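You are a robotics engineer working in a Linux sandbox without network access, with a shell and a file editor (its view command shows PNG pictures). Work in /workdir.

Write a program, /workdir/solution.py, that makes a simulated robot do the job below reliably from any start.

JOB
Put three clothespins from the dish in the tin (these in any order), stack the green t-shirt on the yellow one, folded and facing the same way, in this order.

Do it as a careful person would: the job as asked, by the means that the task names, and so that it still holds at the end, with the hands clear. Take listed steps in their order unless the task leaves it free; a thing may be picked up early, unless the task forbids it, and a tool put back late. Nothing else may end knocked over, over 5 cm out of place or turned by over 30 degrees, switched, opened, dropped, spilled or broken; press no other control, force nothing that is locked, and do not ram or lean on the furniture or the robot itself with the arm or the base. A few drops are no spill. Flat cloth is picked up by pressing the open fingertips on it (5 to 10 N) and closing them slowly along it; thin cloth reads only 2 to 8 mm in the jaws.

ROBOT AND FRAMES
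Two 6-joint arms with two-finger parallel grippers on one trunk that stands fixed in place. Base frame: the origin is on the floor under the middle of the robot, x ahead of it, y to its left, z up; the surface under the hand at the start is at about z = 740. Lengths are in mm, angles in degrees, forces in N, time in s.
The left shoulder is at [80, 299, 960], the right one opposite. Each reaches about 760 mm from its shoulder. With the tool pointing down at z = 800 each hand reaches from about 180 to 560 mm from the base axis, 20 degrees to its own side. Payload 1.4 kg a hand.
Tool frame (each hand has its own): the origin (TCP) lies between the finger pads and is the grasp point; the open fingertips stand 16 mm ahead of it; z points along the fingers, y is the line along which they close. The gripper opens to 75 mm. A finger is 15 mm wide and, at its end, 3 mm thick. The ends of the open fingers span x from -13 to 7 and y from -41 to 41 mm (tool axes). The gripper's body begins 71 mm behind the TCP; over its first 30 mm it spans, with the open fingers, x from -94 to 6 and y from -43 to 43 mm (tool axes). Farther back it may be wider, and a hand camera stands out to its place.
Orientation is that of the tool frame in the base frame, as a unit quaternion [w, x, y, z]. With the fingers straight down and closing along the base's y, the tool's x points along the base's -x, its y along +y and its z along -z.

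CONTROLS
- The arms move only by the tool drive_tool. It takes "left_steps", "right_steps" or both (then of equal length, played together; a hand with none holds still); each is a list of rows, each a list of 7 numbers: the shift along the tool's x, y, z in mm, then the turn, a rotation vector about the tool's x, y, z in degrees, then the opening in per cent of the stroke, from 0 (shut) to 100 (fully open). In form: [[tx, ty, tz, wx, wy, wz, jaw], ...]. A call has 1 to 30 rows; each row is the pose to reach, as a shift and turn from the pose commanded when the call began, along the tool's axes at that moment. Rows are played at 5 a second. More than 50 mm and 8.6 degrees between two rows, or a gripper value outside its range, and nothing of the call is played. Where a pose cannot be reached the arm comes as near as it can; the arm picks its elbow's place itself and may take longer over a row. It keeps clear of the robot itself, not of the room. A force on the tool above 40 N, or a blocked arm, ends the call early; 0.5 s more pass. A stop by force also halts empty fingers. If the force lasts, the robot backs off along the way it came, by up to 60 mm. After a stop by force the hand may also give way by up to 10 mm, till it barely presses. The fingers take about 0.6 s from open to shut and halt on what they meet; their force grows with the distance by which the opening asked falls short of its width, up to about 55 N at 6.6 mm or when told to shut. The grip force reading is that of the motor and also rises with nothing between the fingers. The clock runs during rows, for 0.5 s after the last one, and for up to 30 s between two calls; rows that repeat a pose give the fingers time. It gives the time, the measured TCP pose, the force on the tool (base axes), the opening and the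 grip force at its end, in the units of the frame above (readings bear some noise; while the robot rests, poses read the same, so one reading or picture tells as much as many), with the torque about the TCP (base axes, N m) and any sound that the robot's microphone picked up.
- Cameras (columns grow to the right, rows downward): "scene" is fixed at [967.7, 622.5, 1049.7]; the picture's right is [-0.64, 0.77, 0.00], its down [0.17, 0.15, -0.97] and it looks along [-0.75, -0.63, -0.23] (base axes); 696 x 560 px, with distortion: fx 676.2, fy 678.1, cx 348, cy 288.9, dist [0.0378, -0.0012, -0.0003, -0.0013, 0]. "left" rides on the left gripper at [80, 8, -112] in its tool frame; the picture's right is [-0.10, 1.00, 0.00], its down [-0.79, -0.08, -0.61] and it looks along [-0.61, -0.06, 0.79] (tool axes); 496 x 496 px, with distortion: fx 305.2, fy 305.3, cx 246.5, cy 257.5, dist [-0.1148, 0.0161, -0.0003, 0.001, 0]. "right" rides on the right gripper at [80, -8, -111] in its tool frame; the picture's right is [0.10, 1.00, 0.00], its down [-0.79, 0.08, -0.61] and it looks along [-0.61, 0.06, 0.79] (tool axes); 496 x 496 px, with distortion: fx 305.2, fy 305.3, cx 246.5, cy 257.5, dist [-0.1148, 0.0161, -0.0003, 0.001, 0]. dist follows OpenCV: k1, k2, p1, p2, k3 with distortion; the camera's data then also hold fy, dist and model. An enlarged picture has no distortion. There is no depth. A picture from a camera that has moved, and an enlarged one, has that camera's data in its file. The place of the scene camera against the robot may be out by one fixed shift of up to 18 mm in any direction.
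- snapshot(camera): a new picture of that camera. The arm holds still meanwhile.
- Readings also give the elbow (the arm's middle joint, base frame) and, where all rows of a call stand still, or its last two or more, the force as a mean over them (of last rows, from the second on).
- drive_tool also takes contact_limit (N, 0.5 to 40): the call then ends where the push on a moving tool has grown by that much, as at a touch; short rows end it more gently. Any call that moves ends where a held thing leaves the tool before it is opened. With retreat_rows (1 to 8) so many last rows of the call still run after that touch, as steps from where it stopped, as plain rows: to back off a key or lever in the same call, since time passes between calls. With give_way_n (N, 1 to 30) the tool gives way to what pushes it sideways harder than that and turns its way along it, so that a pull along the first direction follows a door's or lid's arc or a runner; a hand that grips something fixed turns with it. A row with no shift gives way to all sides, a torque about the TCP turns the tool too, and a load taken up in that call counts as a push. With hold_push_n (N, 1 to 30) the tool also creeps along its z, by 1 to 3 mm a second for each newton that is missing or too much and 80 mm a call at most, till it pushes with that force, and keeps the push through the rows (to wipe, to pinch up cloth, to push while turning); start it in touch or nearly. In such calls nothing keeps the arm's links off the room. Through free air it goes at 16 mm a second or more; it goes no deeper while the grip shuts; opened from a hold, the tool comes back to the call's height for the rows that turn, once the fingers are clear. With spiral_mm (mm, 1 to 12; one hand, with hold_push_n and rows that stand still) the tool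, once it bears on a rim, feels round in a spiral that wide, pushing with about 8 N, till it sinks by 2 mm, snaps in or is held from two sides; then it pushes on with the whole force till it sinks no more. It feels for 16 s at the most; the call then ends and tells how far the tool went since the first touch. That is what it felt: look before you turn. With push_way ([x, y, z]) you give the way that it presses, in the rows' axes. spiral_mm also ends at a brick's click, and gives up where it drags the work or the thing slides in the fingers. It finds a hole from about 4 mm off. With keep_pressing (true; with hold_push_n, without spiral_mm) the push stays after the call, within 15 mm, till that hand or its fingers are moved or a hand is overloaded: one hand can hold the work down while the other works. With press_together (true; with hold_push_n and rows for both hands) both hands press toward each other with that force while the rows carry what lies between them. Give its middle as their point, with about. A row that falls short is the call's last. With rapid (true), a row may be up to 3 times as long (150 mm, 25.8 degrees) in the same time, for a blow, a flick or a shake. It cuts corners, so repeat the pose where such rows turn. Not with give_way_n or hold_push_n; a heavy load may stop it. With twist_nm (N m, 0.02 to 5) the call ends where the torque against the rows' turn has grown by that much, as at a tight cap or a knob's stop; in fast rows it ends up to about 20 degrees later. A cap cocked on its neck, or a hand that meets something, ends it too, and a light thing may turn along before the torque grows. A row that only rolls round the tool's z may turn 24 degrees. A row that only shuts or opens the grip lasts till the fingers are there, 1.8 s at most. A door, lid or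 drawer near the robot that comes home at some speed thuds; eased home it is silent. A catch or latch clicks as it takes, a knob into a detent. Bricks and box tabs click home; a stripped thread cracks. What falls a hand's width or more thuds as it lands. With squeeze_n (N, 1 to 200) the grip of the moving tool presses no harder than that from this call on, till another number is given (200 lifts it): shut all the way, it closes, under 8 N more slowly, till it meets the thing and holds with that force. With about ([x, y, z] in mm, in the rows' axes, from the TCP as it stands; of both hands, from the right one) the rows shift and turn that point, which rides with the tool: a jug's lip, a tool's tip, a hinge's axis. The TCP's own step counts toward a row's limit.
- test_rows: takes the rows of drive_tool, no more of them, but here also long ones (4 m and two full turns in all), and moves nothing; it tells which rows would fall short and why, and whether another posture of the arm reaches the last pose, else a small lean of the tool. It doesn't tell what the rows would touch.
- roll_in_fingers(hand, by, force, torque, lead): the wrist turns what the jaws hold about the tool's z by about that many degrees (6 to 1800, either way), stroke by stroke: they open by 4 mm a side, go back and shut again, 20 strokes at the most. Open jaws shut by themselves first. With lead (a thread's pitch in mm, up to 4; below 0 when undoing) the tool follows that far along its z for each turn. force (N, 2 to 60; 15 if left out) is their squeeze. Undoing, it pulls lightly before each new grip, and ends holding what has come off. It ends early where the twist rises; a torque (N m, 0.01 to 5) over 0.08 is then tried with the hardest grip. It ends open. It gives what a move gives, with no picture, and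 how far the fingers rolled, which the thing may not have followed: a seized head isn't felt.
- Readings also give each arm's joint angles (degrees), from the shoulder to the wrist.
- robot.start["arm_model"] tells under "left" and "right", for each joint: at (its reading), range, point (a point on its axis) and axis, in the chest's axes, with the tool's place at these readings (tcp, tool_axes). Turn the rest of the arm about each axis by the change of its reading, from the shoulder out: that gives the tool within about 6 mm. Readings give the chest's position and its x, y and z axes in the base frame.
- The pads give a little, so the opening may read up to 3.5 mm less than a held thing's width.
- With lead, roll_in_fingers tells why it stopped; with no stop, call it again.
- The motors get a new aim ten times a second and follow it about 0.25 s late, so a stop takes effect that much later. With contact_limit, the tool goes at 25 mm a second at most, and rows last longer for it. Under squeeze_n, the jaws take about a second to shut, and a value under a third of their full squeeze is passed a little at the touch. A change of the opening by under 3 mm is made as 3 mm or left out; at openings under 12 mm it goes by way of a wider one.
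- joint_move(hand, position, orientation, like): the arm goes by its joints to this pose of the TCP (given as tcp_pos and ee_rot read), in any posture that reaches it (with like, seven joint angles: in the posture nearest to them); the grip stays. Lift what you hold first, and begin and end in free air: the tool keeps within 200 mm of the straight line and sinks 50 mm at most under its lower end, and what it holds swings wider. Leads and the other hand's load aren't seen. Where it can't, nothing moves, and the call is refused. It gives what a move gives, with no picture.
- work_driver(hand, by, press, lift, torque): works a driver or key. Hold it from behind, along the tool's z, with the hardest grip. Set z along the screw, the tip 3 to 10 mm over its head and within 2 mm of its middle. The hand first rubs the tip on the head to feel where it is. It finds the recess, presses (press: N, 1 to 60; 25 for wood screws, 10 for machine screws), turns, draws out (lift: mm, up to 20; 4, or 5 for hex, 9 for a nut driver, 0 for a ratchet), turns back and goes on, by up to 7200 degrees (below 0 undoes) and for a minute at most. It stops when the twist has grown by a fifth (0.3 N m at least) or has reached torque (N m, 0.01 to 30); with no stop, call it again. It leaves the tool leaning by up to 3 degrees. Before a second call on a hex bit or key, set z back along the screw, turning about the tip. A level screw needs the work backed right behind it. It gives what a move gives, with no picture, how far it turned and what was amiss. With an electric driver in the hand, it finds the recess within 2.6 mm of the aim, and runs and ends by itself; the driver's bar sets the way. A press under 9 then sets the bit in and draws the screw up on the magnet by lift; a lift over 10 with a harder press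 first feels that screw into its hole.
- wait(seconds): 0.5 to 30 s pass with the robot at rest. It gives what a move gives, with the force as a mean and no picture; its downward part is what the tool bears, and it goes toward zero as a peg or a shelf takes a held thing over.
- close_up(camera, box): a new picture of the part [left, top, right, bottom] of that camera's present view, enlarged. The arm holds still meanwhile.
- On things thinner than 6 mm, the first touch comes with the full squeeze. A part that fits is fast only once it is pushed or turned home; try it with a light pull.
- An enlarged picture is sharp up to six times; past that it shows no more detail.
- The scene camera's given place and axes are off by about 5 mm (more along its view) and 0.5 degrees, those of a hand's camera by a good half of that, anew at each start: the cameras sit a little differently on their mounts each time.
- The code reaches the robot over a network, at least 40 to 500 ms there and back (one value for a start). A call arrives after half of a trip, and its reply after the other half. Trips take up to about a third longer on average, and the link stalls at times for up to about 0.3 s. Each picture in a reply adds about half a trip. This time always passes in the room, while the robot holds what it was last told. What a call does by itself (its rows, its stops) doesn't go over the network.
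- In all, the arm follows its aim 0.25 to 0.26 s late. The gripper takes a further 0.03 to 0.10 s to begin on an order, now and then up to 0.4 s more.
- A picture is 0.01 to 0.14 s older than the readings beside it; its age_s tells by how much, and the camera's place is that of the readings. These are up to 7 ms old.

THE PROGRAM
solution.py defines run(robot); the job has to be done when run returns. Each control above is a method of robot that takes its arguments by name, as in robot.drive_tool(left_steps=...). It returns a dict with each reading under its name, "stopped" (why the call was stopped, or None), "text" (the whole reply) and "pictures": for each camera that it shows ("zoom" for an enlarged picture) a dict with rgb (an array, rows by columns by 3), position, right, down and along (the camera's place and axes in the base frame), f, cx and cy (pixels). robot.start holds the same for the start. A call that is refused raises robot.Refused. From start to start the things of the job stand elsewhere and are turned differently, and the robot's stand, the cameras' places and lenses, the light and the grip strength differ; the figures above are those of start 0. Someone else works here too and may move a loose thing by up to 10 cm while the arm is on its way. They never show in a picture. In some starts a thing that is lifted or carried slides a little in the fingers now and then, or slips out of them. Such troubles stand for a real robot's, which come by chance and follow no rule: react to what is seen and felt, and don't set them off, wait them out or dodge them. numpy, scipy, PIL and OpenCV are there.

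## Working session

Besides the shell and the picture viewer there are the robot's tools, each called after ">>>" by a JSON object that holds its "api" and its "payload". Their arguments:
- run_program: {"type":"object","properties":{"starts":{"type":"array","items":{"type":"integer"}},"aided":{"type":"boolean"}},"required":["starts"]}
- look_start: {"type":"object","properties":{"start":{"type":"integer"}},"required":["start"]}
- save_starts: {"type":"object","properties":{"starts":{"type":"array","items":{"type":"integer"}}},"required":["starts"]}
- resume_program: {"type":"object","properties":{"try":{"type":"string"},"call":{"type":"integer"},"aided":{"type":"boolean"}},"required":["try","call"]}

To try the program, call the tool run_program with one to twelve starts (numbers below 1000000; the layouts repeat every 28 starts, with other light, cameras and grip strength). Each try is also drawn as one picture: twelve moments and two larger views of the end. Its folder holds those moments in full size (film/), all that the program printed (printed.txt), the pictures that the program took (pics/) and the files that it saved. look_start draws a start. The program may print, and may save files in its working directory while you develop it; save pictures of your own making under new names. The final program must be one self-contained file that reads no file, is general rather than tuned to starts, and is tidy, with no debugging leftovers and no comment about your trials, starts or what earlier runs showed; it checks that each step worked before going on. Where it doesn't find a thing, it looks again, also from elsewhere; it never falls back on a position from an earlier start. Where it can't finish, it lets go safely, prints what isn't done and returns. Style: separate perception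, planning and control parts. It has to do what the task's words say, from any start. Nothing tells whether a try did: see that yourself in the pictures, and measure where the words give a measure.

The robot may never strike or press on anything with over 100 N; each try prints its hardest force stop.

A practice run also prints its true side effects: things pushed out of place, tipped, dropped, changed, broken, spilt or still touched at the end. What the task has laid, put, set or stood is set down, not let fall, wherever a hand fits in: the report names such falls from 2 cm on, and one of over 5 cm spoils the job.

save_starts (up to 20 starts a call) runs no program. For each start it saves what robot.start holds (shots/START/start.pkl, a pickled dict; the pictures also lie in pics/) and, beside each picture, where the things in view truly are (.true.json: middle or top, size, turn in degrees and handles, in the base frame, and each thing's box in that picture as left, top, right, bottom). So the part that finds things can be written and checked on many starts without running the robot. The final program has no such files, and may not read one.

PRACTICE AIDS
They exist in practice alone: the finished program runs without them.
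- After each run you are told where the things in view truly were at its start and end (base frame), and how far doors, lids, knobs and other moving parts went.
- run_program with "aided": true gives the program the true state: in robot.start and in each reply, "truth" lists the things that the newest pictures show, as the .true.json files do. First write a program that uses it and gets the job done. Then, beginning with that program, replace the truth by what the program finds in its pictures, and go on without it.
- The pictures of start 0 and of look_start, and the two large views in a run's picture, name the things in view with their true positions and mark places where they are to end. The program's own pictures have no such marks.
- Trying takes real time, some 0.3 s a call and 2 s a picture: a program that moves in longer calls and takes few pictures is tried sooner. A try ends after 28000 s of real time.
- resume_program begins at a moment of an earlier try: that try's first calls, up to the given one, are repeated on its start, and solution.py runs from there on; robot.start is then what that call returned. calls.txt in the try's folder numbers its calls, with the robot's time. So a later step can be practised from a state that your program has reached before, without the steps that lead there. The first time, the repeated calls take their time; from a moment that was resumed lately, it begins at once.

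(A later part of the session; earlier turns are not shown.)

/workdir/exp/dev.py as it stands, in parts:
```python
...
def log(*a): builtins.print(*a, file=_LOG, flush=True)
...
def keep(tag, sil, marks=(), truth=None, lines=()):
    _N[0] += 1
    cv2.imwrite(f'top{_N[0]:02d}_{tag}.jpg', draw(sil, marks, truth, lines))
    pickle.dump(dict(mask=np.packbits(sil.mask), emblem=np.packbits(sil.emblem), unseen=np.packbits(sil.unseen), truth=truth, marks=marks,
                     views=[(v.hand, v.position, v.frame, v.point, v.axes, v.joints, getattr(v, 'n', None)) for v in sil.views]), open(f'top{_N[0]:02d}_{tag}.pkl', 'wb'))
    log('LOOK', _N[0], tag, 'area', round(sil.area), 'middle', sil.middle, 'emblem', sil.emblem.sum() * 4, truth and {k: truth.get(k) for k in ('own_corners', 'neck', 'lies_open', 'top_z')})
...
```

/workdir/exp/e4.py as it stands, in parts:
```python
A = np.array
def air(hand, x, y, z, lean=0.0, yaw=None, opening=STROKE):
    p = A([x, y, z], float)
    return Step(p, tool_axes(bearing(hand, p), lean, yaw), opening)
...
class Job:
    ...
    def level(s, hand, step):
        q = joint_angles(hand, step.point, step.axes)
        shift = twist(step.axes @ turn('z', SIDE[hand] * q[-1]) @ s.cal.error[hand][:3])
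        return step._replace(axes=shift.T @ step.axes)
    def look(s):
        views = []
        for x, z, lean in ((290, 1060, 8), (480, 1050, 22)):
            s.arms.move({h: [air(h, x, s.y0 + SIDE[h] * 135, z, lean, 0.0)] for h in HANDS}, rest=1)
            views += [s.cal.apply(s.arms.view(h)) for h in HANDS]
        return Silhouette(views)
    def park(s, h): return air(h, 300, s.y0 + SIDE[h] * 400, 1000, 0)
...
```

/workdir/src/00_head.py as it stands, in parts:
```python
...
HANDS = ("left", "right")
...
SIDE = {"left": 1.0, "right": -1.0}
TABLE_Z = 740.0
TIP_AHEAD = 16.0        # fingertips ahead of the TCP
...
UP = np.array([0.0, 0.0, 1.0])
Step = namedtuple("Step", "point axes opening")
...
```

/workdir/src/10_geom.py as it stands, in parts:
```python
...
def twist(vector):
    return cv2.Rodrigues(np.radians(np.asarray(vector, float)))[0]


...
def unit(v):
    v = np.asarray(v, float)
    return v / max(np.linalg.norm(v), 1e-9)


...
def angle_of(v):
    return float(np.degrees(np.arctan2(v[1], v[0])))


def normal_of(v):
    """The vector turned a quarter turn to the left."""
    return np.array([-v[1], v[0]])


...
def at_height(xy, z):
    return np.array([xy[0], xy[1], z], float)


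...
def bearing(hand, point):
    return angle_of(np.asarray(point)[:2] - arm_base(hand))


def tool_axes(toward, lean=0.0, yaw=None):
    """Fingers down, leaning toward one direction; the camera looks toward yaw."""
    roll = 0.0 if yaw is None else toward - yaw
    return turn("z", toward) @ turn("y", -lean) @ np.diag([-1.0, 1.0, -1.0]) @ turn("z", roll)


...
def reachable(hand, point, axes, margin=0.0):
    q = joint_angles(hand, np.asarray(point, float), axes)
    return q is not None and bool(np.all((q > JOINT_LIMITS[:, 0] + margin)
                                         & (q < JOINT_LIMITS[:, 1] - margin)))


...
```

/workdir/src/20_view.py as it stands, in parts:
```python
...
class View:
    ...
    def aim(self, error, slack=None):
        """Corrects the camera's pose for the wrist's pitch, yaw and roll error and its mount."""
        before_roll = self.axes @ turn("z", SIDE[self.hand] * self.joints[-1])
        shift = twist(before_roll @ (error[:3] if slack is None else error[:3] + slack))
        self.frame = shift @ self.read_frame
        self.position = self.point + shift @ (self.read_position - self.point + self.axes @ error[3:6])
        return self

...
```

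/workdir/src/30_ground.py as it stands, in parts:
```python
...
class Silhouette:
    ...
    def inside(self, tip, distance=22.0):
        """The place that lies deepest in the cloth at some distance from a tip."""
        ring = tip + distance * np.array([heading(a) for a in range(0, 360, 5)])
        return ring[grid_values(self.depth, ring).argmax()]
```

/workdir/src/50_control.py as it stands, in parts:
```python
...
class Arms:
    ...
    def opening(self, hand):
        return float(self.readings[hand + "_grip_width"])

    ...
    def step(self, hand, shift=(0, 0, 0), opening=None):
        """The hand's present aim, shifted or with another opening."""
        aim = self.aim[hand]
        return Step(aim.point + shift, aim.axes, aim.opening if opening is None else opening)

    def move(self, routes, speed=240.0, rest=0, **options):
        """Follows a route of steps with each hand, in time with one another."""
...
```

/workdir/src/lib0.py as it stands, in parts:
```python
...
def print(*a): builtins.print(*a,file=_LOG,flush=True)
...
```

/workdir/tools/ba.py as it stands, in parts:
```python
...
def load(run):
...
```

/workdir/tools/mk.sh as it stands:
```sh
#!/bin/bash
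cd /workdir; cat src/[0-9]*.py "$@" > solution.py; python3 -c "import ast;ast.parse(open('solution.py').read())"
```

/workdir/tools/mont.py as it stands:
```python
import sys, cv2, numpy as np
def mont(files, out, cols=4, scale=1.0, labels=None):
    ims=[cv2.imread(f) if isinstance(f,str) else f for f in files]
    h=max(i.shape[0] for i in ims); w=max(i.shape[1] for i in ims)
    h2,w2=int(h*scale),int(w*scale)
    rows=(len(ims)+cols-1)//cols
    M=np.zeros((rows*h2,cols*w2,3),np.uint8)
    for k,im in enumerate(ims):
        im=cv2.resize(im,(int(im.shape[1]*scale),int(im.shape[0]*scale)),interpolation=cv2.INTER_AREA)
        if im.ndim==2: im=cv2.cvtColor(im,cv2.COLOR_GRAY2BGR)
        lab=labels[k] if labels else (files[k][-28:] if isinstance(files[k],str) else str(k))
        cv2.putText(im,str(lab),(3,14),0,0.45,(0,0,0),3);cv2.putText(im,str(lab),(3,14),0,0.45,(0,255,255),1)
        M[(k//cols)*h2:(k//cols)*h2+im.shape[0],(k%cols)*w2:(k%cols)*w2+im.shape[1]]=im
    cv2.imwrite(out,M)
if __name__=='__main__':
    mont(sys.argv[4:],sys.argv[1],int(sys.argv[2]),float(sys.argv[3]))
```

View /workdir/v/ua.jpg

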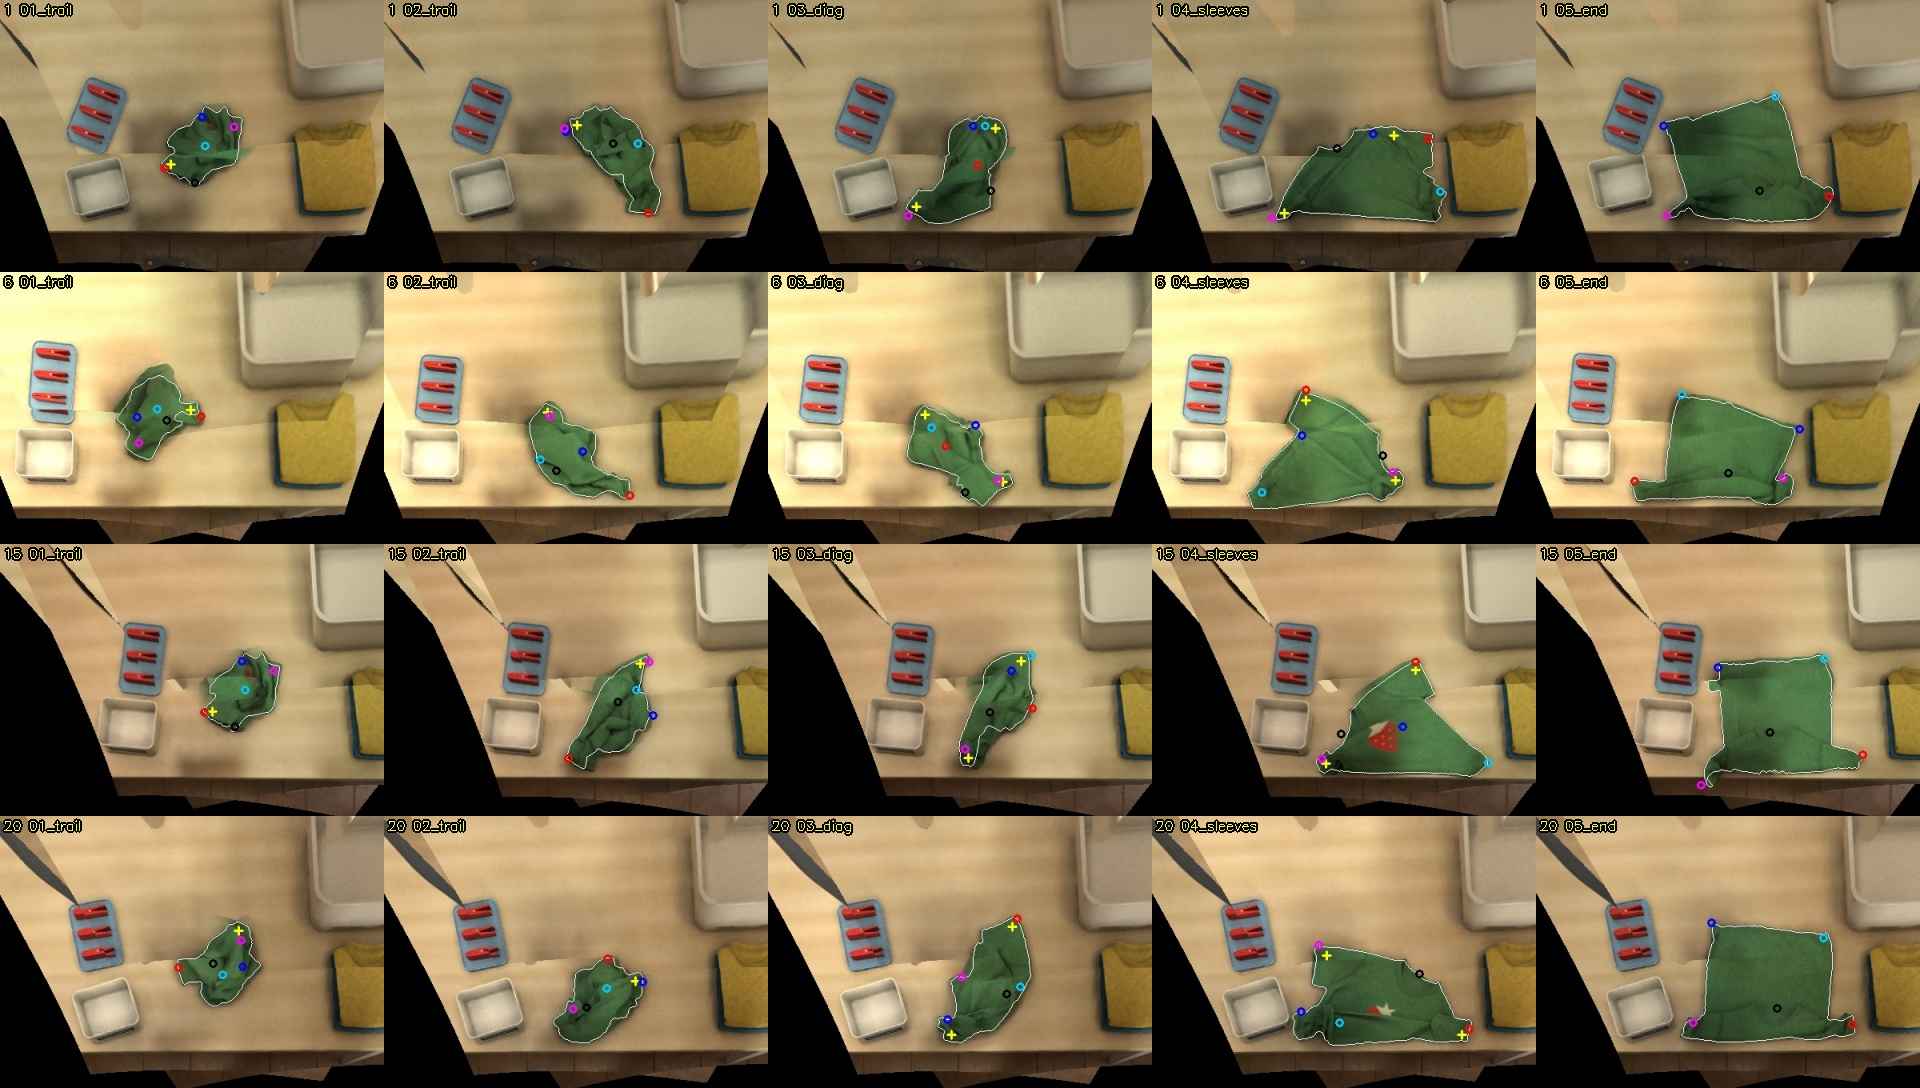

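View /workdir/v/ub.jpg

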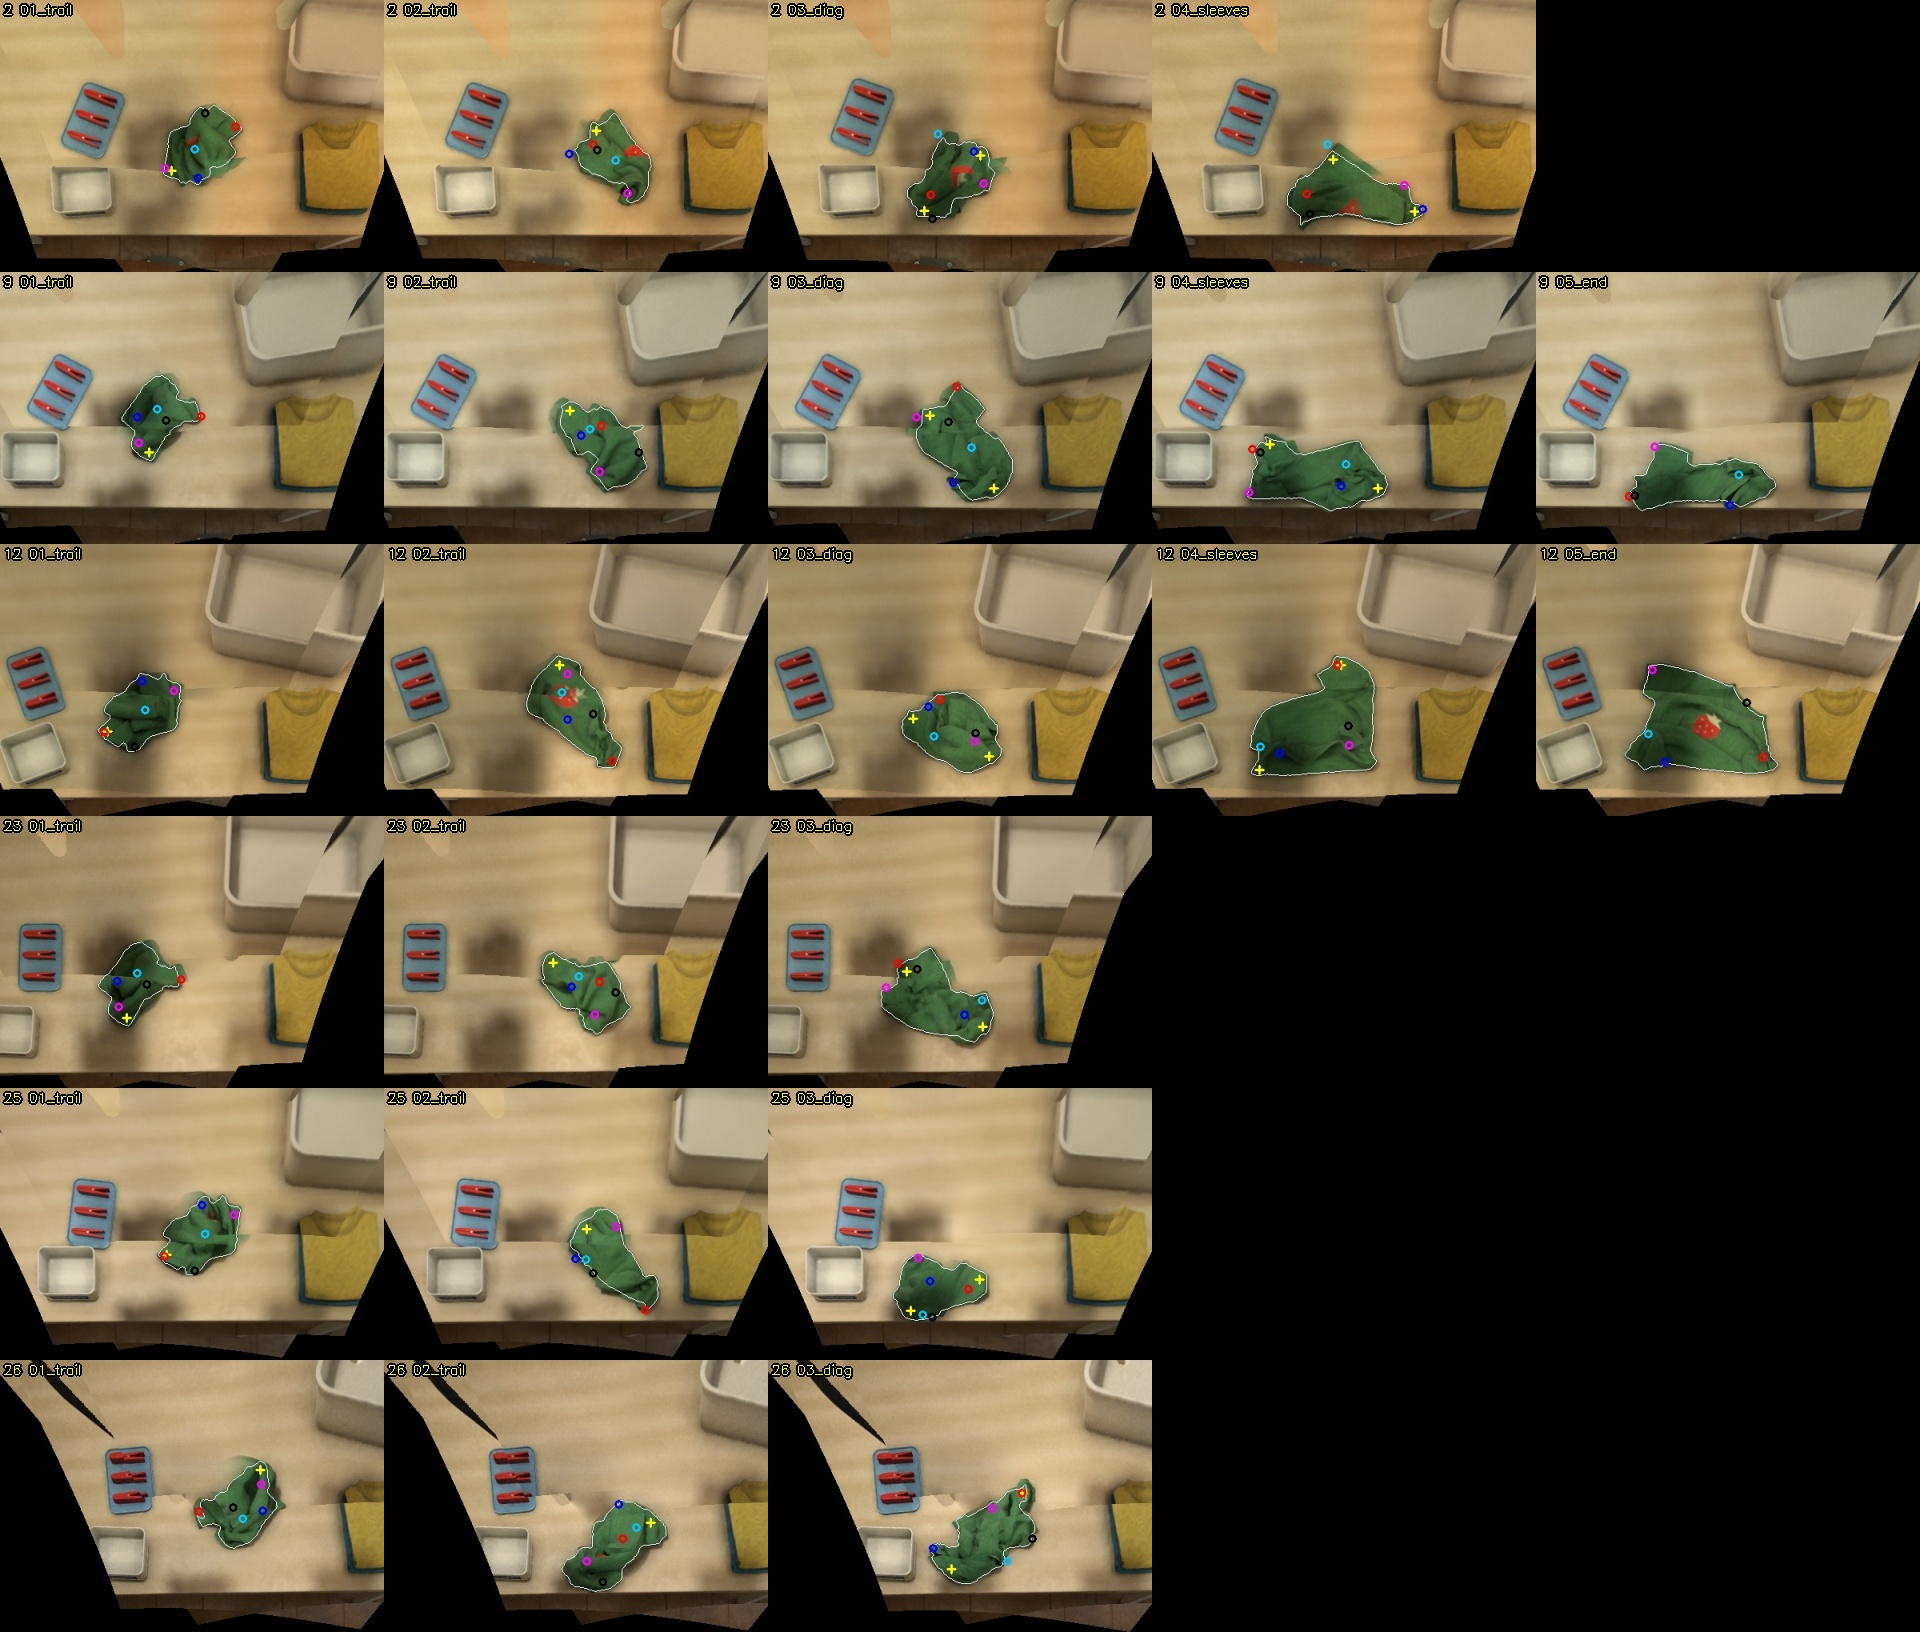

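```bash
cd /workdir && ls -l --time-style=full-iso runs/006_start*/film.png runs/006_start*/top01*jpg | awk '{print $7,$9}' | cut -c1-8,19- | sort; sed -n 1,200p runs/006_start15/log.txt | cut -c1-170 | grep -v LOOK | head -70; tail -22 runs/006_start0/log.txt | head -8 | cut -c1-200; grep -B3 Traceback runs/006_start25/log.txt runs/006_start27/log.txt | cut -c1-250
```

```text
00:00:00 runs/006_start0/film.png
00:00:00 runs/006_start1/film.png
00:00:00 runs/006_start12/film.png
00:00:00 runs/006_start15/film.png
00:00:00 runs/006_start2/film.png
00:00:00 runs/006_start20/film.png
00:00:00 runs/006_start23/film.png
00:00:00 runs/006_start25/film.png
00:00:00 runs/006_start26/film.png
00:00:00 runs/006_start27/film.png
00:00:00 runs/006_start6/film.png
00:00:00 runs/006_start9/film.png
04:12:30 runs/006_start1/top01_trail.jpg
04:12:33 runs/006_start12/top01_trail.jpg
04:12:34 runs/006_start0/top01_trail.jpg
04:12:38 runs/006_start27/top01_trail.jpg
04:12:39 runs/006_start25/top01_trail.jpg
04:12:41 runs/006_start2/top01_trail.jpg
04:13:01 runs/006_start6/top01_trail.jpg
04:13:08 runs/006_start15/top01_trail.jpg
04:13:08 runs/006_start20/top01_trail.jpg
04:13:11 runs/006_start23/top01_trail.jpg
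04:13:12 runs/006_start9/top01_trail.jpg
04:13:15 runs/006_start26/top01_trail.jpg
#3 t=1.8 real=5 rows=4 L [ 299.7  169.3 1059.5] w75.0 F[ 1.3 -0.2  1.3] R [ 302.7 -169.3 1057.7] w75.0 F[0.2 0.6 0.2] 
#6 t=3.8 real=8 rows=5 L [357.1 331.8 979.6] w75.0 F[-3.4  0.2 -0.6] R [ 338.4 -329.5  998.7] w75.0 F[0.2 0.3 0.7] 
#9 t=6.6 real=13 rows=9 L [400.1 199.9 928.6] w75.0 F[0.9 0.  0.5] R [ 379.4 -199.3  951.1] w75.0 F[-0.2  0.3  0.6] 
#12 t=9.6 real=19 rows=10 L [ 299.9  280.5 1000.2] w75.0 F[1.4 0.1 2.1] R [ 299.3  -60.  1038.6] w75.0 F[2.6 1.7 1.3] 
cal {'left': array([ 0.8, -0.7, -0.6, -0.9,  1.6,  2. ]), 'right': array([-1.1, -2.4, -0.8, -4.2,  1.1, -1.1])} [ 276.4 1135.    -0.6] 0.49137231228155454
lane (-392.0, 89.0)
#15 t=16.4 real=33 rows=8 L [ 290.2  -16.  1059.6] w75.0 F[-1.5  2.5 -2. ] R [ 290.3 -285.5 1060. ] w75.0 F[-0.6  0.3 -0.7] 
#18 t=18.5 real=37 rows=5 L [ 480.1  -16.1 1049.4] w75.0 F[-1.4  1.  -0.8] R [ 478.6 -282.1 1051.5] w75.0 F[-3.  -0.7 -0.9] 
#21 t=22.2 real=44 rows=7 L [299.6 247.4 999.7] w75.0 F[ 4.  -0.2  1.5] 
#22 t=24.7 real=48 rows=9 R [442.4 -52.3 802.4] w50.0 F[-5.1 -3.8 -0.1] 
#23 t=25.9 real=60 rows=3 R [442.4 -52.4 759. ] w50.0 F[-4.9 -2.1 12.2] 
pinch gap {'right': array([ 0.5, -0.5,  8. ])}
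#24 t=28.9 real=91 rows=8 R [442.3 -53.7 789.8] w4.2 F[ 7.5  5.4 -1.3] 
GOT {'right': True} {'right': 4.2}
#25 t=35.6 real=162 rows=30 R [331.4  -0.3 774.8] w4.0 F[ 0.9  1.3 -0.9] 
#26 t=38.4 real=180 rows=9 R [327.9  -5.5 983.5] w75.0 F[-5.1 -5.8 -3. ] 
#27 t=40.7 real=182 rows=8 L [ 288.1  -16.6 1061.4] w75.0 F[ 3.  -2.8  2.4] R [ 291.8 -287.6 1058. ] w75.0 F[-0.9 -0.6 -1.6] 
#30 t=42.8 real=186 rows=5 L [ 479.   -16.5 1053.4] w75.0 F[-4.   3.1 -2. ] R [ 478.3 -287.2 1048.9] w75.0 F[-2.9 -1.3 -0.8] 
#33 t=46.7 real=193 rows=7 L [301.1 248.1 999.6] w75.0 F[-0.3  0.7 -1.5] 
#34 t=48.9 real=195 rows=8 R [ 556.7 -163.8  804.9] w50.0 F[-9.2 -1.9  0.4] 
#35 t=50.2 real=199 rows=3 R [ 558.1 -163.1  758.1] w50.0 F[-5.9 -1.8  7.3] 
pinch gap {'right': array([ 0.2, -0.4,  6. ])}
#36 t=53.0 real=221 rows=8 R [ 555.3 -160.8  791.4] w5.2 F[ 8.9  2.4 -1.7] 
GOT {'right': True} {'right': 5.2}
#37 t=59.5 real=283 rows=29 R [330.1  -1.3 775.1] w5.1 F[-2.7 -3.6  0.9] 
#38 t=62.1 real=307 rows=9 R [328.   -4.4 984.6] w74.7 F[-4.3 -5.8 -2.6] 
#39 t=64.3 real=310 rows=8 L [ 289.   -18.3 1061.8] w75.0 F[-3.8  4.1 -3.3] R [ 290.6 -284.1 1059.5] w74.7 F[-0.8 -0.4 -1.1] 
#42 t=66.4 real=315 rows=5 L [ 480.9  -15.3 1051.2] w75.0 F[-6.6  5.2 -4.5] R [ 479.7 -287.2 1049.4] w74.7 F[-4.5 -0.6 -2.2] 
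#45 t=71.1 real=324 rows=11 L [324.4 -21.5 800.4] w50.0 F[ 1.7 -3.2 -1.5] R [ 566.5 -153.   803.5] w49.7 F[1.5 0.8 1.5] 
#46 t=72.3 real=336 rows=3 L [324.5 -18.4 760.1] w50.0 F[-0.8  0.3 15.5] R [ 565.9 -152.7  757.1] w49.7 F[-6.6 -1.8  4.1] 
pinch gap {'left': array([0.5, 2.2, 9.1]), 'right': array([1.1, 1.6, 5. ])}
#47 t=89.1 real=516 rows=8 L [323.7 -17.  789.3] w8.7 F[-0.9  0.7 -2.1] R [ 562.7 -152.5  789.7] w4.1 F[ 4.8  1.1 -2.6] 
GOT {'left': True, 'right': True} {'left': 8.7, 'right': 4.1}
#48 t=92.0 real=549 rows=11 L [ 477.2  -22.9 1227.1] w8.6 F[-5.   3.8 -5.3] R [ 479.1 -281.9 1228.9] w4.1 F[0.9 0.1 0.1] 
#49 t=92.8 real=557 rows=1 L [ 477.7   -3.9 1228.6] w8.6 F[ 5.7 -4.2  4.5] R [ 478.8 -301.7 1228.5] w4.1 F[ 2.7 -0.2  3.6] 
gap 297.7428430359535 297.8
#50 t=93.6 real=565 rows=1 L [ 475.9   15.2 1227.6] w8.6 F[ 3.8 -3.4  4.3] R [ 479.3 -320.  1230.1] w4.1 F[-0.5  0.5  0.5] 
gap 337.7428430359535 335.2
#51 t=94.7 real=574 rows=1 L [ 475.4   35.7 1227.4] w8.6 F[ 4.3 -3.6  4.5] R [ 480.2 -338.1 1230.5] w4.1 F[-3.8  2.1 -4.6] 
gap 377.7428430359535 373.8
#52 t=95.5 real=581 rows=1 L [ 474.6   52.  1229.1] w8.5 F[-3.8 -1.5 -6.5] R [ 481.8 -353.8 1229.3] w4.2 F[-0.9  4.6 -1.2] 
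gap 417.7428430359535 405.8
#53 t=100.0 real=617 rows=19 L [320.7  42.4 779.5] w8.4 F[ 1.  -2.6 -0.3] R [ 320.4 -347.6  780.6] w4.1 F[0.8 2.6 2.4] 
#54 t=107.4 real=658 rows=9 L [316.9  53.3 991.2] w75.0 F[-4.1  3.8 -2.5] R [ 316.3 -352.   985.8] w75.0 F[-0.4 -0.1 -2.4] 
#55 t=109.4 real=663 rows=7 L [ 288.5  -17.1 1059.7] w75.0 F[ 4.2 -3.6  3. ] R [ 290.8 -286.8 1058.2] w75.0 F[ 0.7 -1.6 -1. ] 
#58 t=111.5 real=666 rows=5 L [ 478.3  -16.  1051.8] w75.0 F[1.4 0.1 0.4] R [ 480.9 -285.4 1051.9] w75.0 F[-3.4  0.9 -1. ] 
#61 t=115.4 real=674 rows=10 L [310.   44.6 802.4] w50.0 F[-0.8  1.   1.4] R [ 543.4 -179.1  803.9] w50.0 F[-9.9 -2.5  1. ] 
#62 t=116.6 real=682 rows=3 L [309.2  45.9 759.9] w50.0 F[-1.8  1.4 15.3] R [ 543.6 -178.   757.3] w50.0 F[-4.4 -1.6  8.7] 
pinch gap {'left': array([-1.7,  0. ,  8.9]), 'right': array([-0.1,  0.9,  5.7])}
#63 t=128.9 real=772 rows=8 L [308.9  43.8 790.6] w7.2 F[ 3.5 -3.3 -2.3] R [ 541.9 -177.8  791.1] w3.6 F[ 9.4  2.2 -0.3] 
GOT {'left': True, 'right': True} {'left': 7.2, 'right': 3.6}
#64 t=131.8 real=796 rows=11 L [ 479.1    1.7 1226.6] w7.0 F[-1.9  1.5 -4.1] R [ 479.8 -302.2 1228.3] w3.5 F[3.2 1.3 3.6] 
#65 t=132.8 real=802 rows=1 L [ 478.4   19.9 1227. ] w7.0 F[-1.5 -0.7 -1.6] R [ 480.  -320.1 1230.3] w3.5 F[-2.9  0.5 -4.9] 
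gap 344.50547323196713 340.0
#66 t=133.6 real=808 rows=1 L [ 476.7   34.5 1227.8] w7.0 F[ 2.4 -3.8  0.6] R [ 480.3 -334.4 1230.4] w3.6 F[-1.5  3.3 -1.5] 
gap 384.50547323196713 368.9
#67 t=138.1 real=840 rows=19 L [322.6  27.3 778.9] w6.8 F[-1.3  1.4  2.6] R [ 321.  -329.6  777.1] w3.5 F[0.3 2.2 2.8] 
#68 t=141.1 real=857 rows=9 L [315.8  36.4 988.6] w74.9 F[-2.7  3.4 -2.1] R [ 315.9 -334.5  987.1] w74.5 F[-0.9  0.7 -2. ] 
#69 t=143.2 real=858 rows=7 L [ 291.7  -15.5 1059. ] w74.9 F[ 2.3 -2.6  1.5] R [ 291.1 -286.1 1058.6] w74.5 F[ 0.9 -1.  -0.1] 
#72 t=145.2 real=861 rows=5 L [ 478.8  -15.9 1047.9] w74.9 F[ 0.7 -1.  -0.6] R [ 479.9 -287.6 1049.6] w74.5 F[ 6.3 -0.1  5. ] 
#23 t=24.5 real=50 rows=3 R [572.5 -68.1 762.2] w50.0 F[-6.3 -2.6 10.9] 
pinch gap {'right': array([4.8, 3.3, 9.8])}
#24 t=31.6 real=110 rows=8 R [573.7 -62.2 765.8] w10.4 F[4.4 3.4 1.4] stopped in row 4 (right hand): the held thing left the tool; the commanded pose is now the measured one
Traceback (most recent call last):
  File "solution.py", line 614, in run
    try: go(rec)
         ~~^^^^^
  File "solution.py", line 700, in go
runs/006_start25/log.txt-#42 t=69.3 real=419 rows=5 L [ 479.4  121.6 1050. ] w74.7 F[-2.2  0.1 -0.5] R [ 480.7 -149.4 1049.3] w74.7 F[-6.  -2.7 -5.3] 
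runs/006_start25/log.txt-LOOK 3 diag area 25896 middle [359.7  57.9] emblem 0 {'own_corners': [[377.0, 74.0, 742.0], [293.0, 92.0, 745.0], [356.0, -22.0, 748.0], [435.0, 105.0, 743.0]], 'neck': [286.0, 69.0, 779.0], 'lies_open': 0.19, 'top_z': 817.0}
runs/006_start25/log.txt-#45 t=73.0 real=427 rows=9 L [302.7 122.6 837.5] w49.6 F[-0.3 -0.2  2.3] R [380.3 -48.5 850.8] w50.0 F[-0.7  0.1  0.3] 
runs/006_start25/log.txt:Traceback (most recent call last):
--
runs/006_start27/log.txt-#23 t=29.9 real=57 rows=3 L [442.   70.8 757.6] w49.9 F[-3.7  2.1 10.5] 
runs/006_start27/log.txt-pinch gap {'left': array([0.1, 0.7, 6.6])}
runs/006_start27/log.txt-#24 t=41.7 real=151 rows=8 L [438.3  67.1 759.5] w10.2 F[ 1.9 -2.3  1. ] stopped in row 4 (left hand): the held thing left the tool; the commanded pose is now the measured one
runs/006_start27/log.txt:Traceback (most recent call last):
```

```bash
cd /workdir && python3 - <<'E'
import pickle,numpy as np
C=pickle.load(open('runs/006_start15/log.pkl','rb'))
for k in (46,53): print(C[k][2]['text'][:1500].split('truth')[0],'\n')
# durations of closing / release calls
import glob
for f in sorted(glob.glob('runs/006_start*/log.pkl')):
    C=pickle.load(open(f,'rb')); t=0; out=[]
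    for n,kw,r,_ in C:
        if 'time_s' in r and n=='drive_tool':
            rows=max(len(v) for v in kw.values()); ex=r['time_s']-t-rows/5-.5
            R=list(kw.values())[0]
            if R[0][6]!=R[-1][6] and (R[-1][6]==0 or R[0][6]<30): out.append(('C' if R[-1][6]==0 else 'O')+str(len(kw))+':%.1f'%ex)
            t=r['time_s']
    print(f[9:16],out)
E
ls runs/006_start20/pics | tail -5; tail -5 runs/006_start20/calls.txt | cut -c1-200
```

```text
time_s: 89.1
left_tcp_pos: [323.7, -17.0, 789.3]
left_ee_rot: [-0.002, 0.433, 0.901, 0.013]
left_wrist_force: [-0.9, 0.7, -2.1]
left_torque: [-0.01, -0.02, -0.04]
left_grip_width: 8.7
left_gripper_force: 46.3
left_joint angles: [50.8, 51.6, 0.0, 74.3, 55.0, 91.2, -0.5]
left_elbow: [203.3, 123.9, 1124.1]
right_tcp_pos: [562.7, -152.5, 789.7]
right_ee_rot: [0.1, -0.132, 0.986, 0.007]
right_wrist_force: [4.8, 1.1, -2.6]
right_torque: [0.04, -0.03, 0.02]
right_grip_width: 4.1
right_gripper_force: 18.3
right_joint angles: [16.5, 69.7, 0.0, 37.9, 60.9, 90.9, 1.2]
right_elbow: [317.1, -223.9, 1050.9]
left joints allow a turn about the tool's z of: [120.0, -120.0]
right joints allow a turn about the tool's z of: [120.0, -120.0]
chest position: [-0.0, -0.1, 959.9]
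chest axes: [[1.0, 0.0, 0.0], [0.0, 1.0, 0.0], [0.0, 0.0, 1.0]] 

time_s: 107.4
left_tcp_pos: [316.9, 53.3, 991.2]
left_ee_rot: [0.041, 0.374, 0.926, -0.019]
left_wrist_force: [-4.1, 3.8, -2.5]
left_torque: [-0.04, -0.04, 0.05]
left_grip_width: 75.0
left_gripper_force: 0.0
left_joint angles: [43.7, 24.2, 0.0, 71.9, 78.7, 89.8, -0.2]
left_elbow: [153.2, 211.0, 1200.9]
right_tcp_pos: [316.3, -352.0, 985.8]
right_ee_rot: [0.042, 0.102, 0.994, -0.003]
right_wrist_force: [-0.4, -0.1, -2.4]
right_torque: [0.0, -0.05, -0.04]
right_grip_width: 75.0
right_gripper_force: 0.1
right_joint angles: [-11.5, 2.8, 0.0, 99.8, 72.6, 89.9, 0.2]
right_elbow: [91.9, -307.2, 1224.0]
left joints allow a turn about the tool's z of: [120.0, -120.0]
right joints allow a turn about the tool's z of: [120.0, -120.0]
chest position: [-0.0, -0.1, 959.9]
chest axes: [[1.0, 0.0, 0.0], [0.0, 1.0, 0.0], [0.0, 0.0, 1.0]] 

start0/ ['C1:5.0']
start1/ ['C1:0.2', 'O1:5.3', 'C1:15.7', 'O1:5.1', 'C2:10.5', 'O2:5.1', 'C2:5.6', 'O2:0.5']
start12 ['C1:5.9', 'O1:0.5', 'C1:0.7', 'O1:0.5', 'C2:0.5', 'O2:5.3', 'C2:10.9', 'O2:5.1']
start15 ['C1:0.9', 'O1:0.5', 'C1:0.7', 'O1:0.3', 'C2:14.7', 'O2:5.1', 'C2:10.2', 'O2:0.7']
start2/ ['C1:6.2', 'O1:1.0', 'C1:1.1', 'O1:0.8', 'C2:6.3', 'O2:10.1', 'C2:5.2']
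start20 ['C1:0.4', 'O1:5.7', 'C1:5.9', 'O1:5.5', 'C2:5.4', 'O2:5.1', 'C2:5.9', 'O2:0.3']
start23 ['C1:0.7', 'O1:0.6', 'C1:0.7', 'O1:1.0', 'C2:-0.3']
start25 ['C1:5.7', 'O1:0.7', 'C1:0.8', 'O1:0.5']
start26 ['C1:5.4', 'O1:0.7', 'C1:10.0', 'O1:5.2', 'C2:5.6']
start27 ['C1:9.7']
start6/ ['C1:5.4', 'O1:1.1', 'C1:5.8', 'O1:1.0', 'C2:1.1', 'O2:5.3', 'C2:5.7', 'O2:0.3']
start9/ ['C1:1.0', 'O1:1.0', 'C1:5.9', 'O1:0.6', 'C2:1.0', 'O2:1.0', 'C2:6.1', 'O2:9.0']
086_right.png
088_left.json
088_left.png
089_right.json
089_right.png
68 141.3 s snapshot
69 141.5 s snapshot
70 143.5 s drive_tool
71 143.6 s snapshot
72 143.8 s snapshot
```

```bash
cd /workdir && python3 tools/mont.py v/a.jpg 3 1.25 $(ls runs/006_start20/pics/*.png | tail -8 | sed -n '1p;5p;8p') $(ls runs/006_start15/pics/*.png | tail -8 | sed -n '2p;5p;6p')
```

```text
(no output)
```

View /workdir/v/a.jpg

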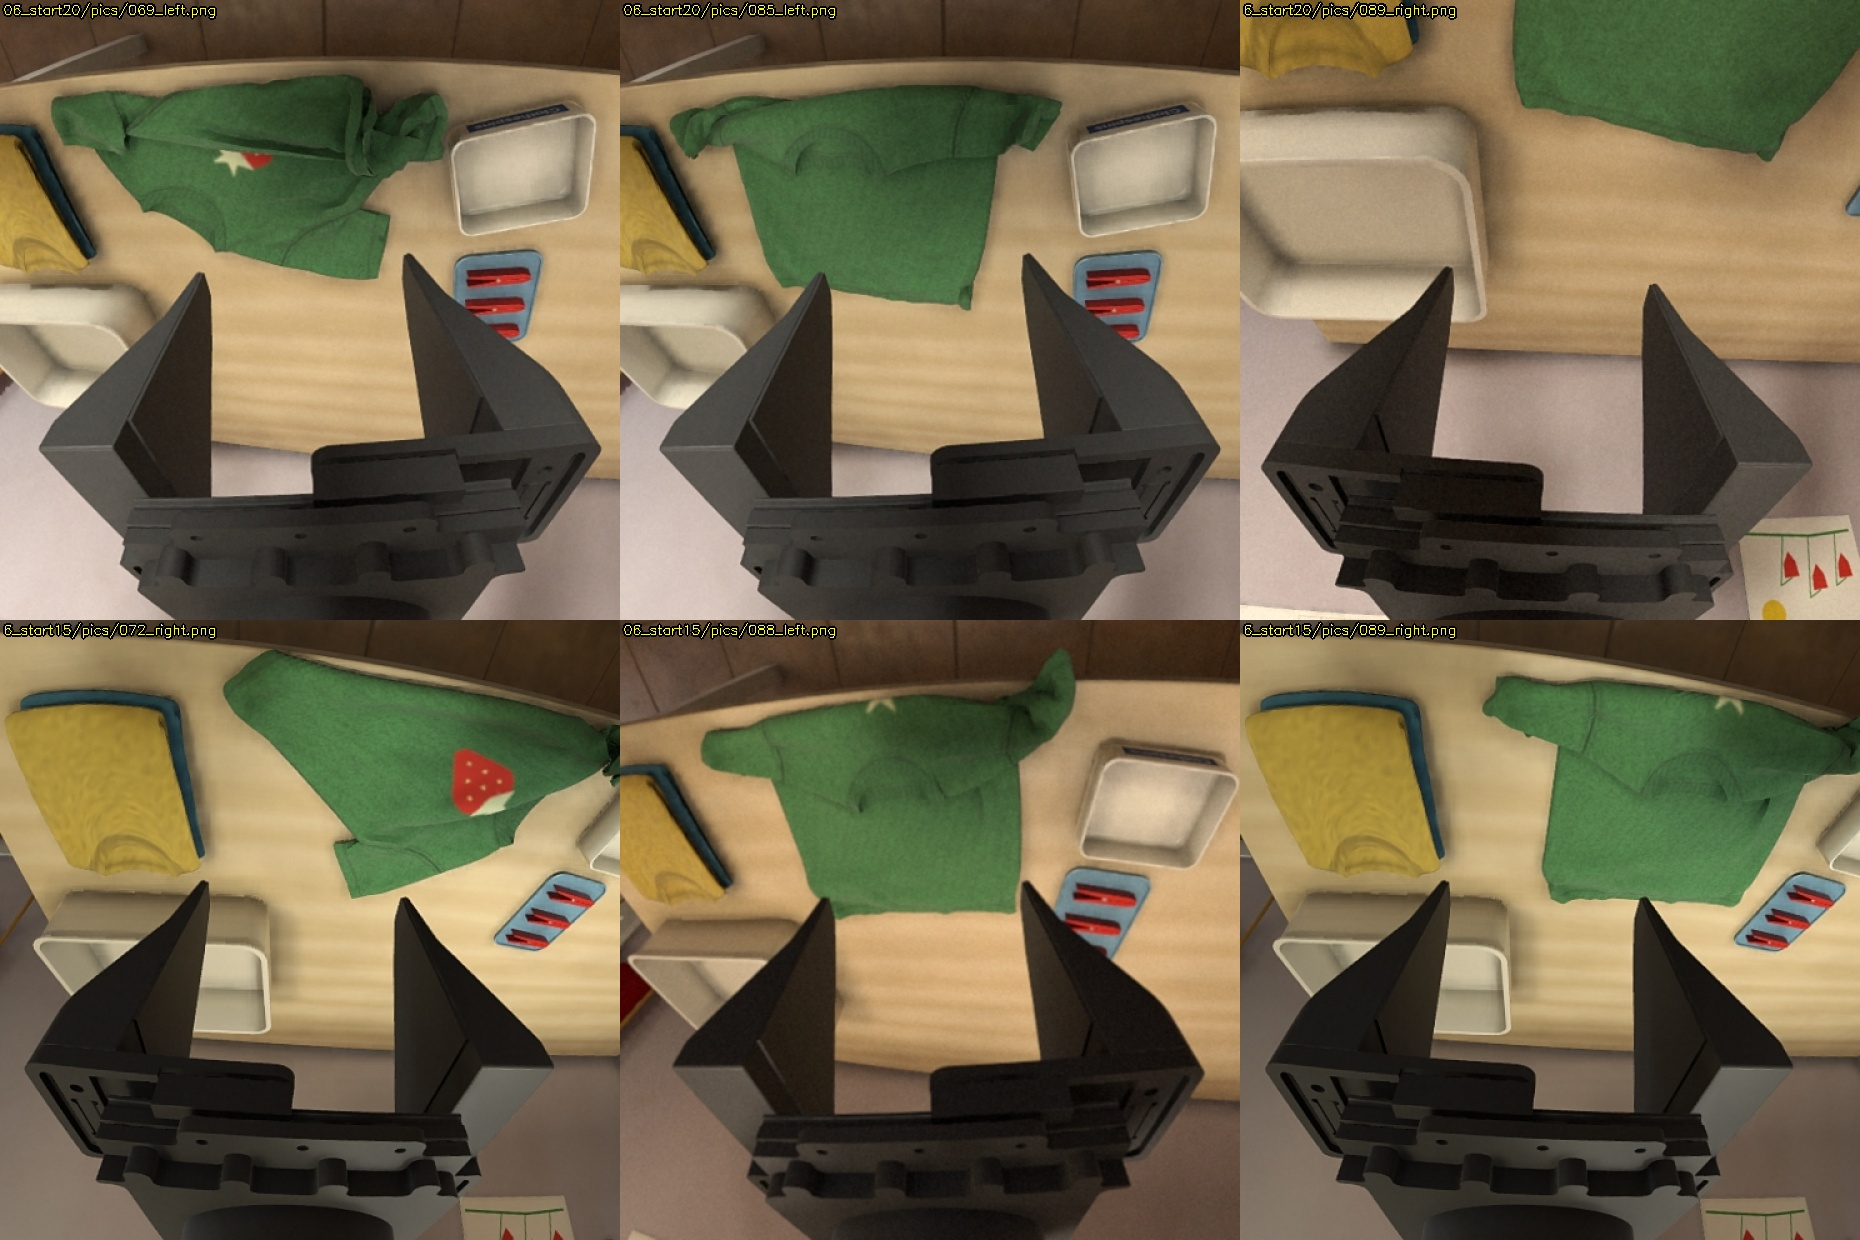

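```bash
cd /workdir && sed -n '1,/^def go/p' exp/e4.py | head -n -1 > exp/job.py && cat >> exp/job.py <<'E'
def pinch_at(hand, spot, opening, yaws, z=TABLE_Z):
    """best level-tipped pose among camera directions"""
    best = None
    for cost, yaw in yaws:
        for lean in range(0, 52, 2):
            axes = tool_axes(yaw, lean)
            point = at_height(spot, z) - axes @ [0, 0, TIP_AHEAD] + UP * 7 * np.sin(np.radians(lean))
            if reachable(hand, point, axes, 2) and reachable(hand, point + 30 * UP, axes, 2):
                if best is None or cost + lean < best[0]: best = (cost + lean, Step(point, axes, opening), yaw, lean)
                break
    log('pinch_at', hand, spot, best and best[2:]); return best[1]
def near(yaw, tol, w=1.0): return [(abs(o) * w, yaw + o) for o in range(-tol, tol + 1, 5)]
def grab(s, goal, rows=3, press=5.5):
    a = s.arms; goal = {h: s.level(h, g) for h, g in goal.items()}
    idle = {h: [s.park(h)] for h in HANDS if h not in goal}
    if idle: a.move(idle)
    a.move({h: [g._replace(point=g.point + UP * 130), g._replace(point=g.point + UP * 45)] for h, g in goal.items()})
    a.move({h: [g._replace(point=g.point - UP * press)] for h, g in goal.items()}, speed=90)
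    log('pinch gap', {h: (a.point(h) - a.aim[h].point) for h in goal})
    dz = {h: np.clip(a.point(h)[2] - a.aim[h].point[2] - press, -4, 20) for h in goal}
    def row(h, k): return a.step(h, UP * dz[h] + a.aim[h].axes[:, 0] * [1, 1, 0] * 1.3 * (-1) ** k, max(0, goal[h].opening * (1 - k / rows)))
    try: a.move({h: [row(h, k) for k in range(1, rows + 3)] + [a.step(h, UP * (dz[h] + 12), 0.0)] for h in goal})
    except Failure as e:
        log('closing', e); a.move({h: [a.step(h, UP * -3, 0.0), a.step(h, 0 * UP, 0.0), a.step(h, UP * -3, 0.0), a.step(h, UP * 8, 0.0)] for h in goal})
    log('GOT', {h: a.opening(h) for h in goal})
    return all(a.opening(h) > 1.2 for h in goal)
def let_go(s, away=None, opening=30):
    a = s.arms; hands = [h for h in HANDS if a.aim[h].opening == 0]
    away = {h: at_height(away[h], 0) if away else np.zeros(3) for h in hands}
    a.move({h: [a.step(h, UP * 3, opening), a.step(h, UP * 6 + away[h] * .3, opening), a.step(h, UP * 12 + away[h] * .7, opening), a.step(h, UP * 40 + away[h], opening), a.step(h, UP * 170 + away[h], opening)] for h in hands})
def flip(s, moves, rise=0.65, end_z=10, over=0.0, tilt=None, turn_by=None):
    """moves: hand -> shift of the pinched spot"""
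    a = s.arms; routes = {}
    for h, d in moves.items():
        r = np.linalg.norm(d) / 2; g = a.aim[h]; z0 = g.point[2]; R = []
        for t in np.linspace(0, np.pi, 8)[1:]:
            f = (1 - np.cos(t)) / 2; f = .5 * f + .5 * t / np.pi
            axes = g.axes if tilt is None else twist(A(tilt[h]) * f) @ g.axes
            R.append(Step(g.point + at_height(d * f, 0) + UP * (rise * r * np.sin(t) + end_z * f), axes, 0.0))
        routes[h] = R
    a.move(routes, speed=170)
    let_go(s, {h: unit(d) * 15 for h, d in moves.items()})
def taut(s, d, x, z, lean, y0):
    a = s.arms
    while d < 640:
        a.move({h: [air(h, x, y0 + SIDE[h] * d / 2, z, lean, None, 0.0)] for h in HANDS})
        gap = a.point('left')[1] - a.point('right')[1]; log('gap', d, gap)
        if d - gap > 7: break
        d += 22
    return gap - 0.25 * (d - gap)
def frame(T):
    H = A(T['own_corners'])[:2, :2]; hem = H.mean(0); u = normal_of(unit(H[0] - H[1]))
    if u @ (A(T['neck'][:2]) - hem) > 0: u = -u
    return hem, u, normal_of(u)
E
cat > exp/e5.py <<'E'
def go(robot):
    j = Job(robot); a = j.arms; tr = lambda: robot.truth.get('green t-shirt')
    sil = j.look(); H = sorted(A(tr()['own_corners'])[:2, :2], key=lambda p: -p[1]); P = [sil.inside(p, 22) for p in H]; keep('hem', sil, P, tr())
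    grab(j, {h: pinch_at(h, p, 40, near(bearing(h, p), 10)) for h, p in zip(HANDS, P)})
    def go(*W, **kw): a.move({h: [air(h, x, j.y0 + SIDE[h] * d / 2, z, lean, None, 0.0) for d, x, z, lean in W] for h in HANDS}, **kw)
    go((230, 480, 950, 30), (230, 330, 1150, 45))
    d = taut(j, 245, 330, 1150, 45, j.y0)
    go((d, 270, 1150, 45), (d, 300, 1090, 40), (d, 470, 930, 35), (d, 600, 800, 35), (d, 655, 762, 35), speed=200)
    let_go(j, {h: A([12., 0]) for h in HANDS})
    sil = j.look(); keep('flat', sil, [], tr())
    hem, u, v = frame(tr()); log('frame', hem, u, [(A(p[:2]) - hem) @ A([u, v]).T for p in tr()['own_corners'] + [tr()['neck']]])
    S = sorted(A(tr()['own_corners'])[2:, :2], key=lambda p: -p[1]); F = 90
    for h, tip in zip(HANDS, S):
        p = tip + u * 32 - v * SIDE[h] * 32; side = (p - hem) @ v
        grab(j, {h: pinch_at(h, p, 40, near(angle_of(u), 15))})
        flip(j, {h: -v * 2 * (side - SIDE[h] * F)})
    sil = j.look(); keep('sleeves', sil, [], tr())
    H = sorted(A(tr()['own_corners'])[:2, :2], key=lambda p: -p[1]); P = {h: p - u * 22 - v * SIDE[h] * 10 for h, p in zip(HANDS, H)}
    grab(j, {h: pinch_at(h, p, 40, near(angle_of(u), 25, .5)) for h, p in P.items()})
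    flip(j, {h: -v * 2 * ((p - hem) @ v - SIDE[h] * F) for h, p in P.items()}, rise=.9, tilt={h: [-12 * SIDE[h], 0, 0] for h in HANDS})
    sil = j.look(); keep('sides', sil, [], tr())
    P = {h: hem - u * 20 + v * SIDE[h] * 68 for h in HANDS}
    grab(j, {h: pinch_at(h, p, 40, near(angle_of(u), 25, .5)) for h, p in P.items()})
    flip(j, {h: -u * 260 for h in HANDS}, end_z=18)
    sil = j.look(); keep('packet', sil, [], tr())
E
tools/mk.sh exp/dev.py exp/job.py exp/e5.py
```

```text
(no output)
```

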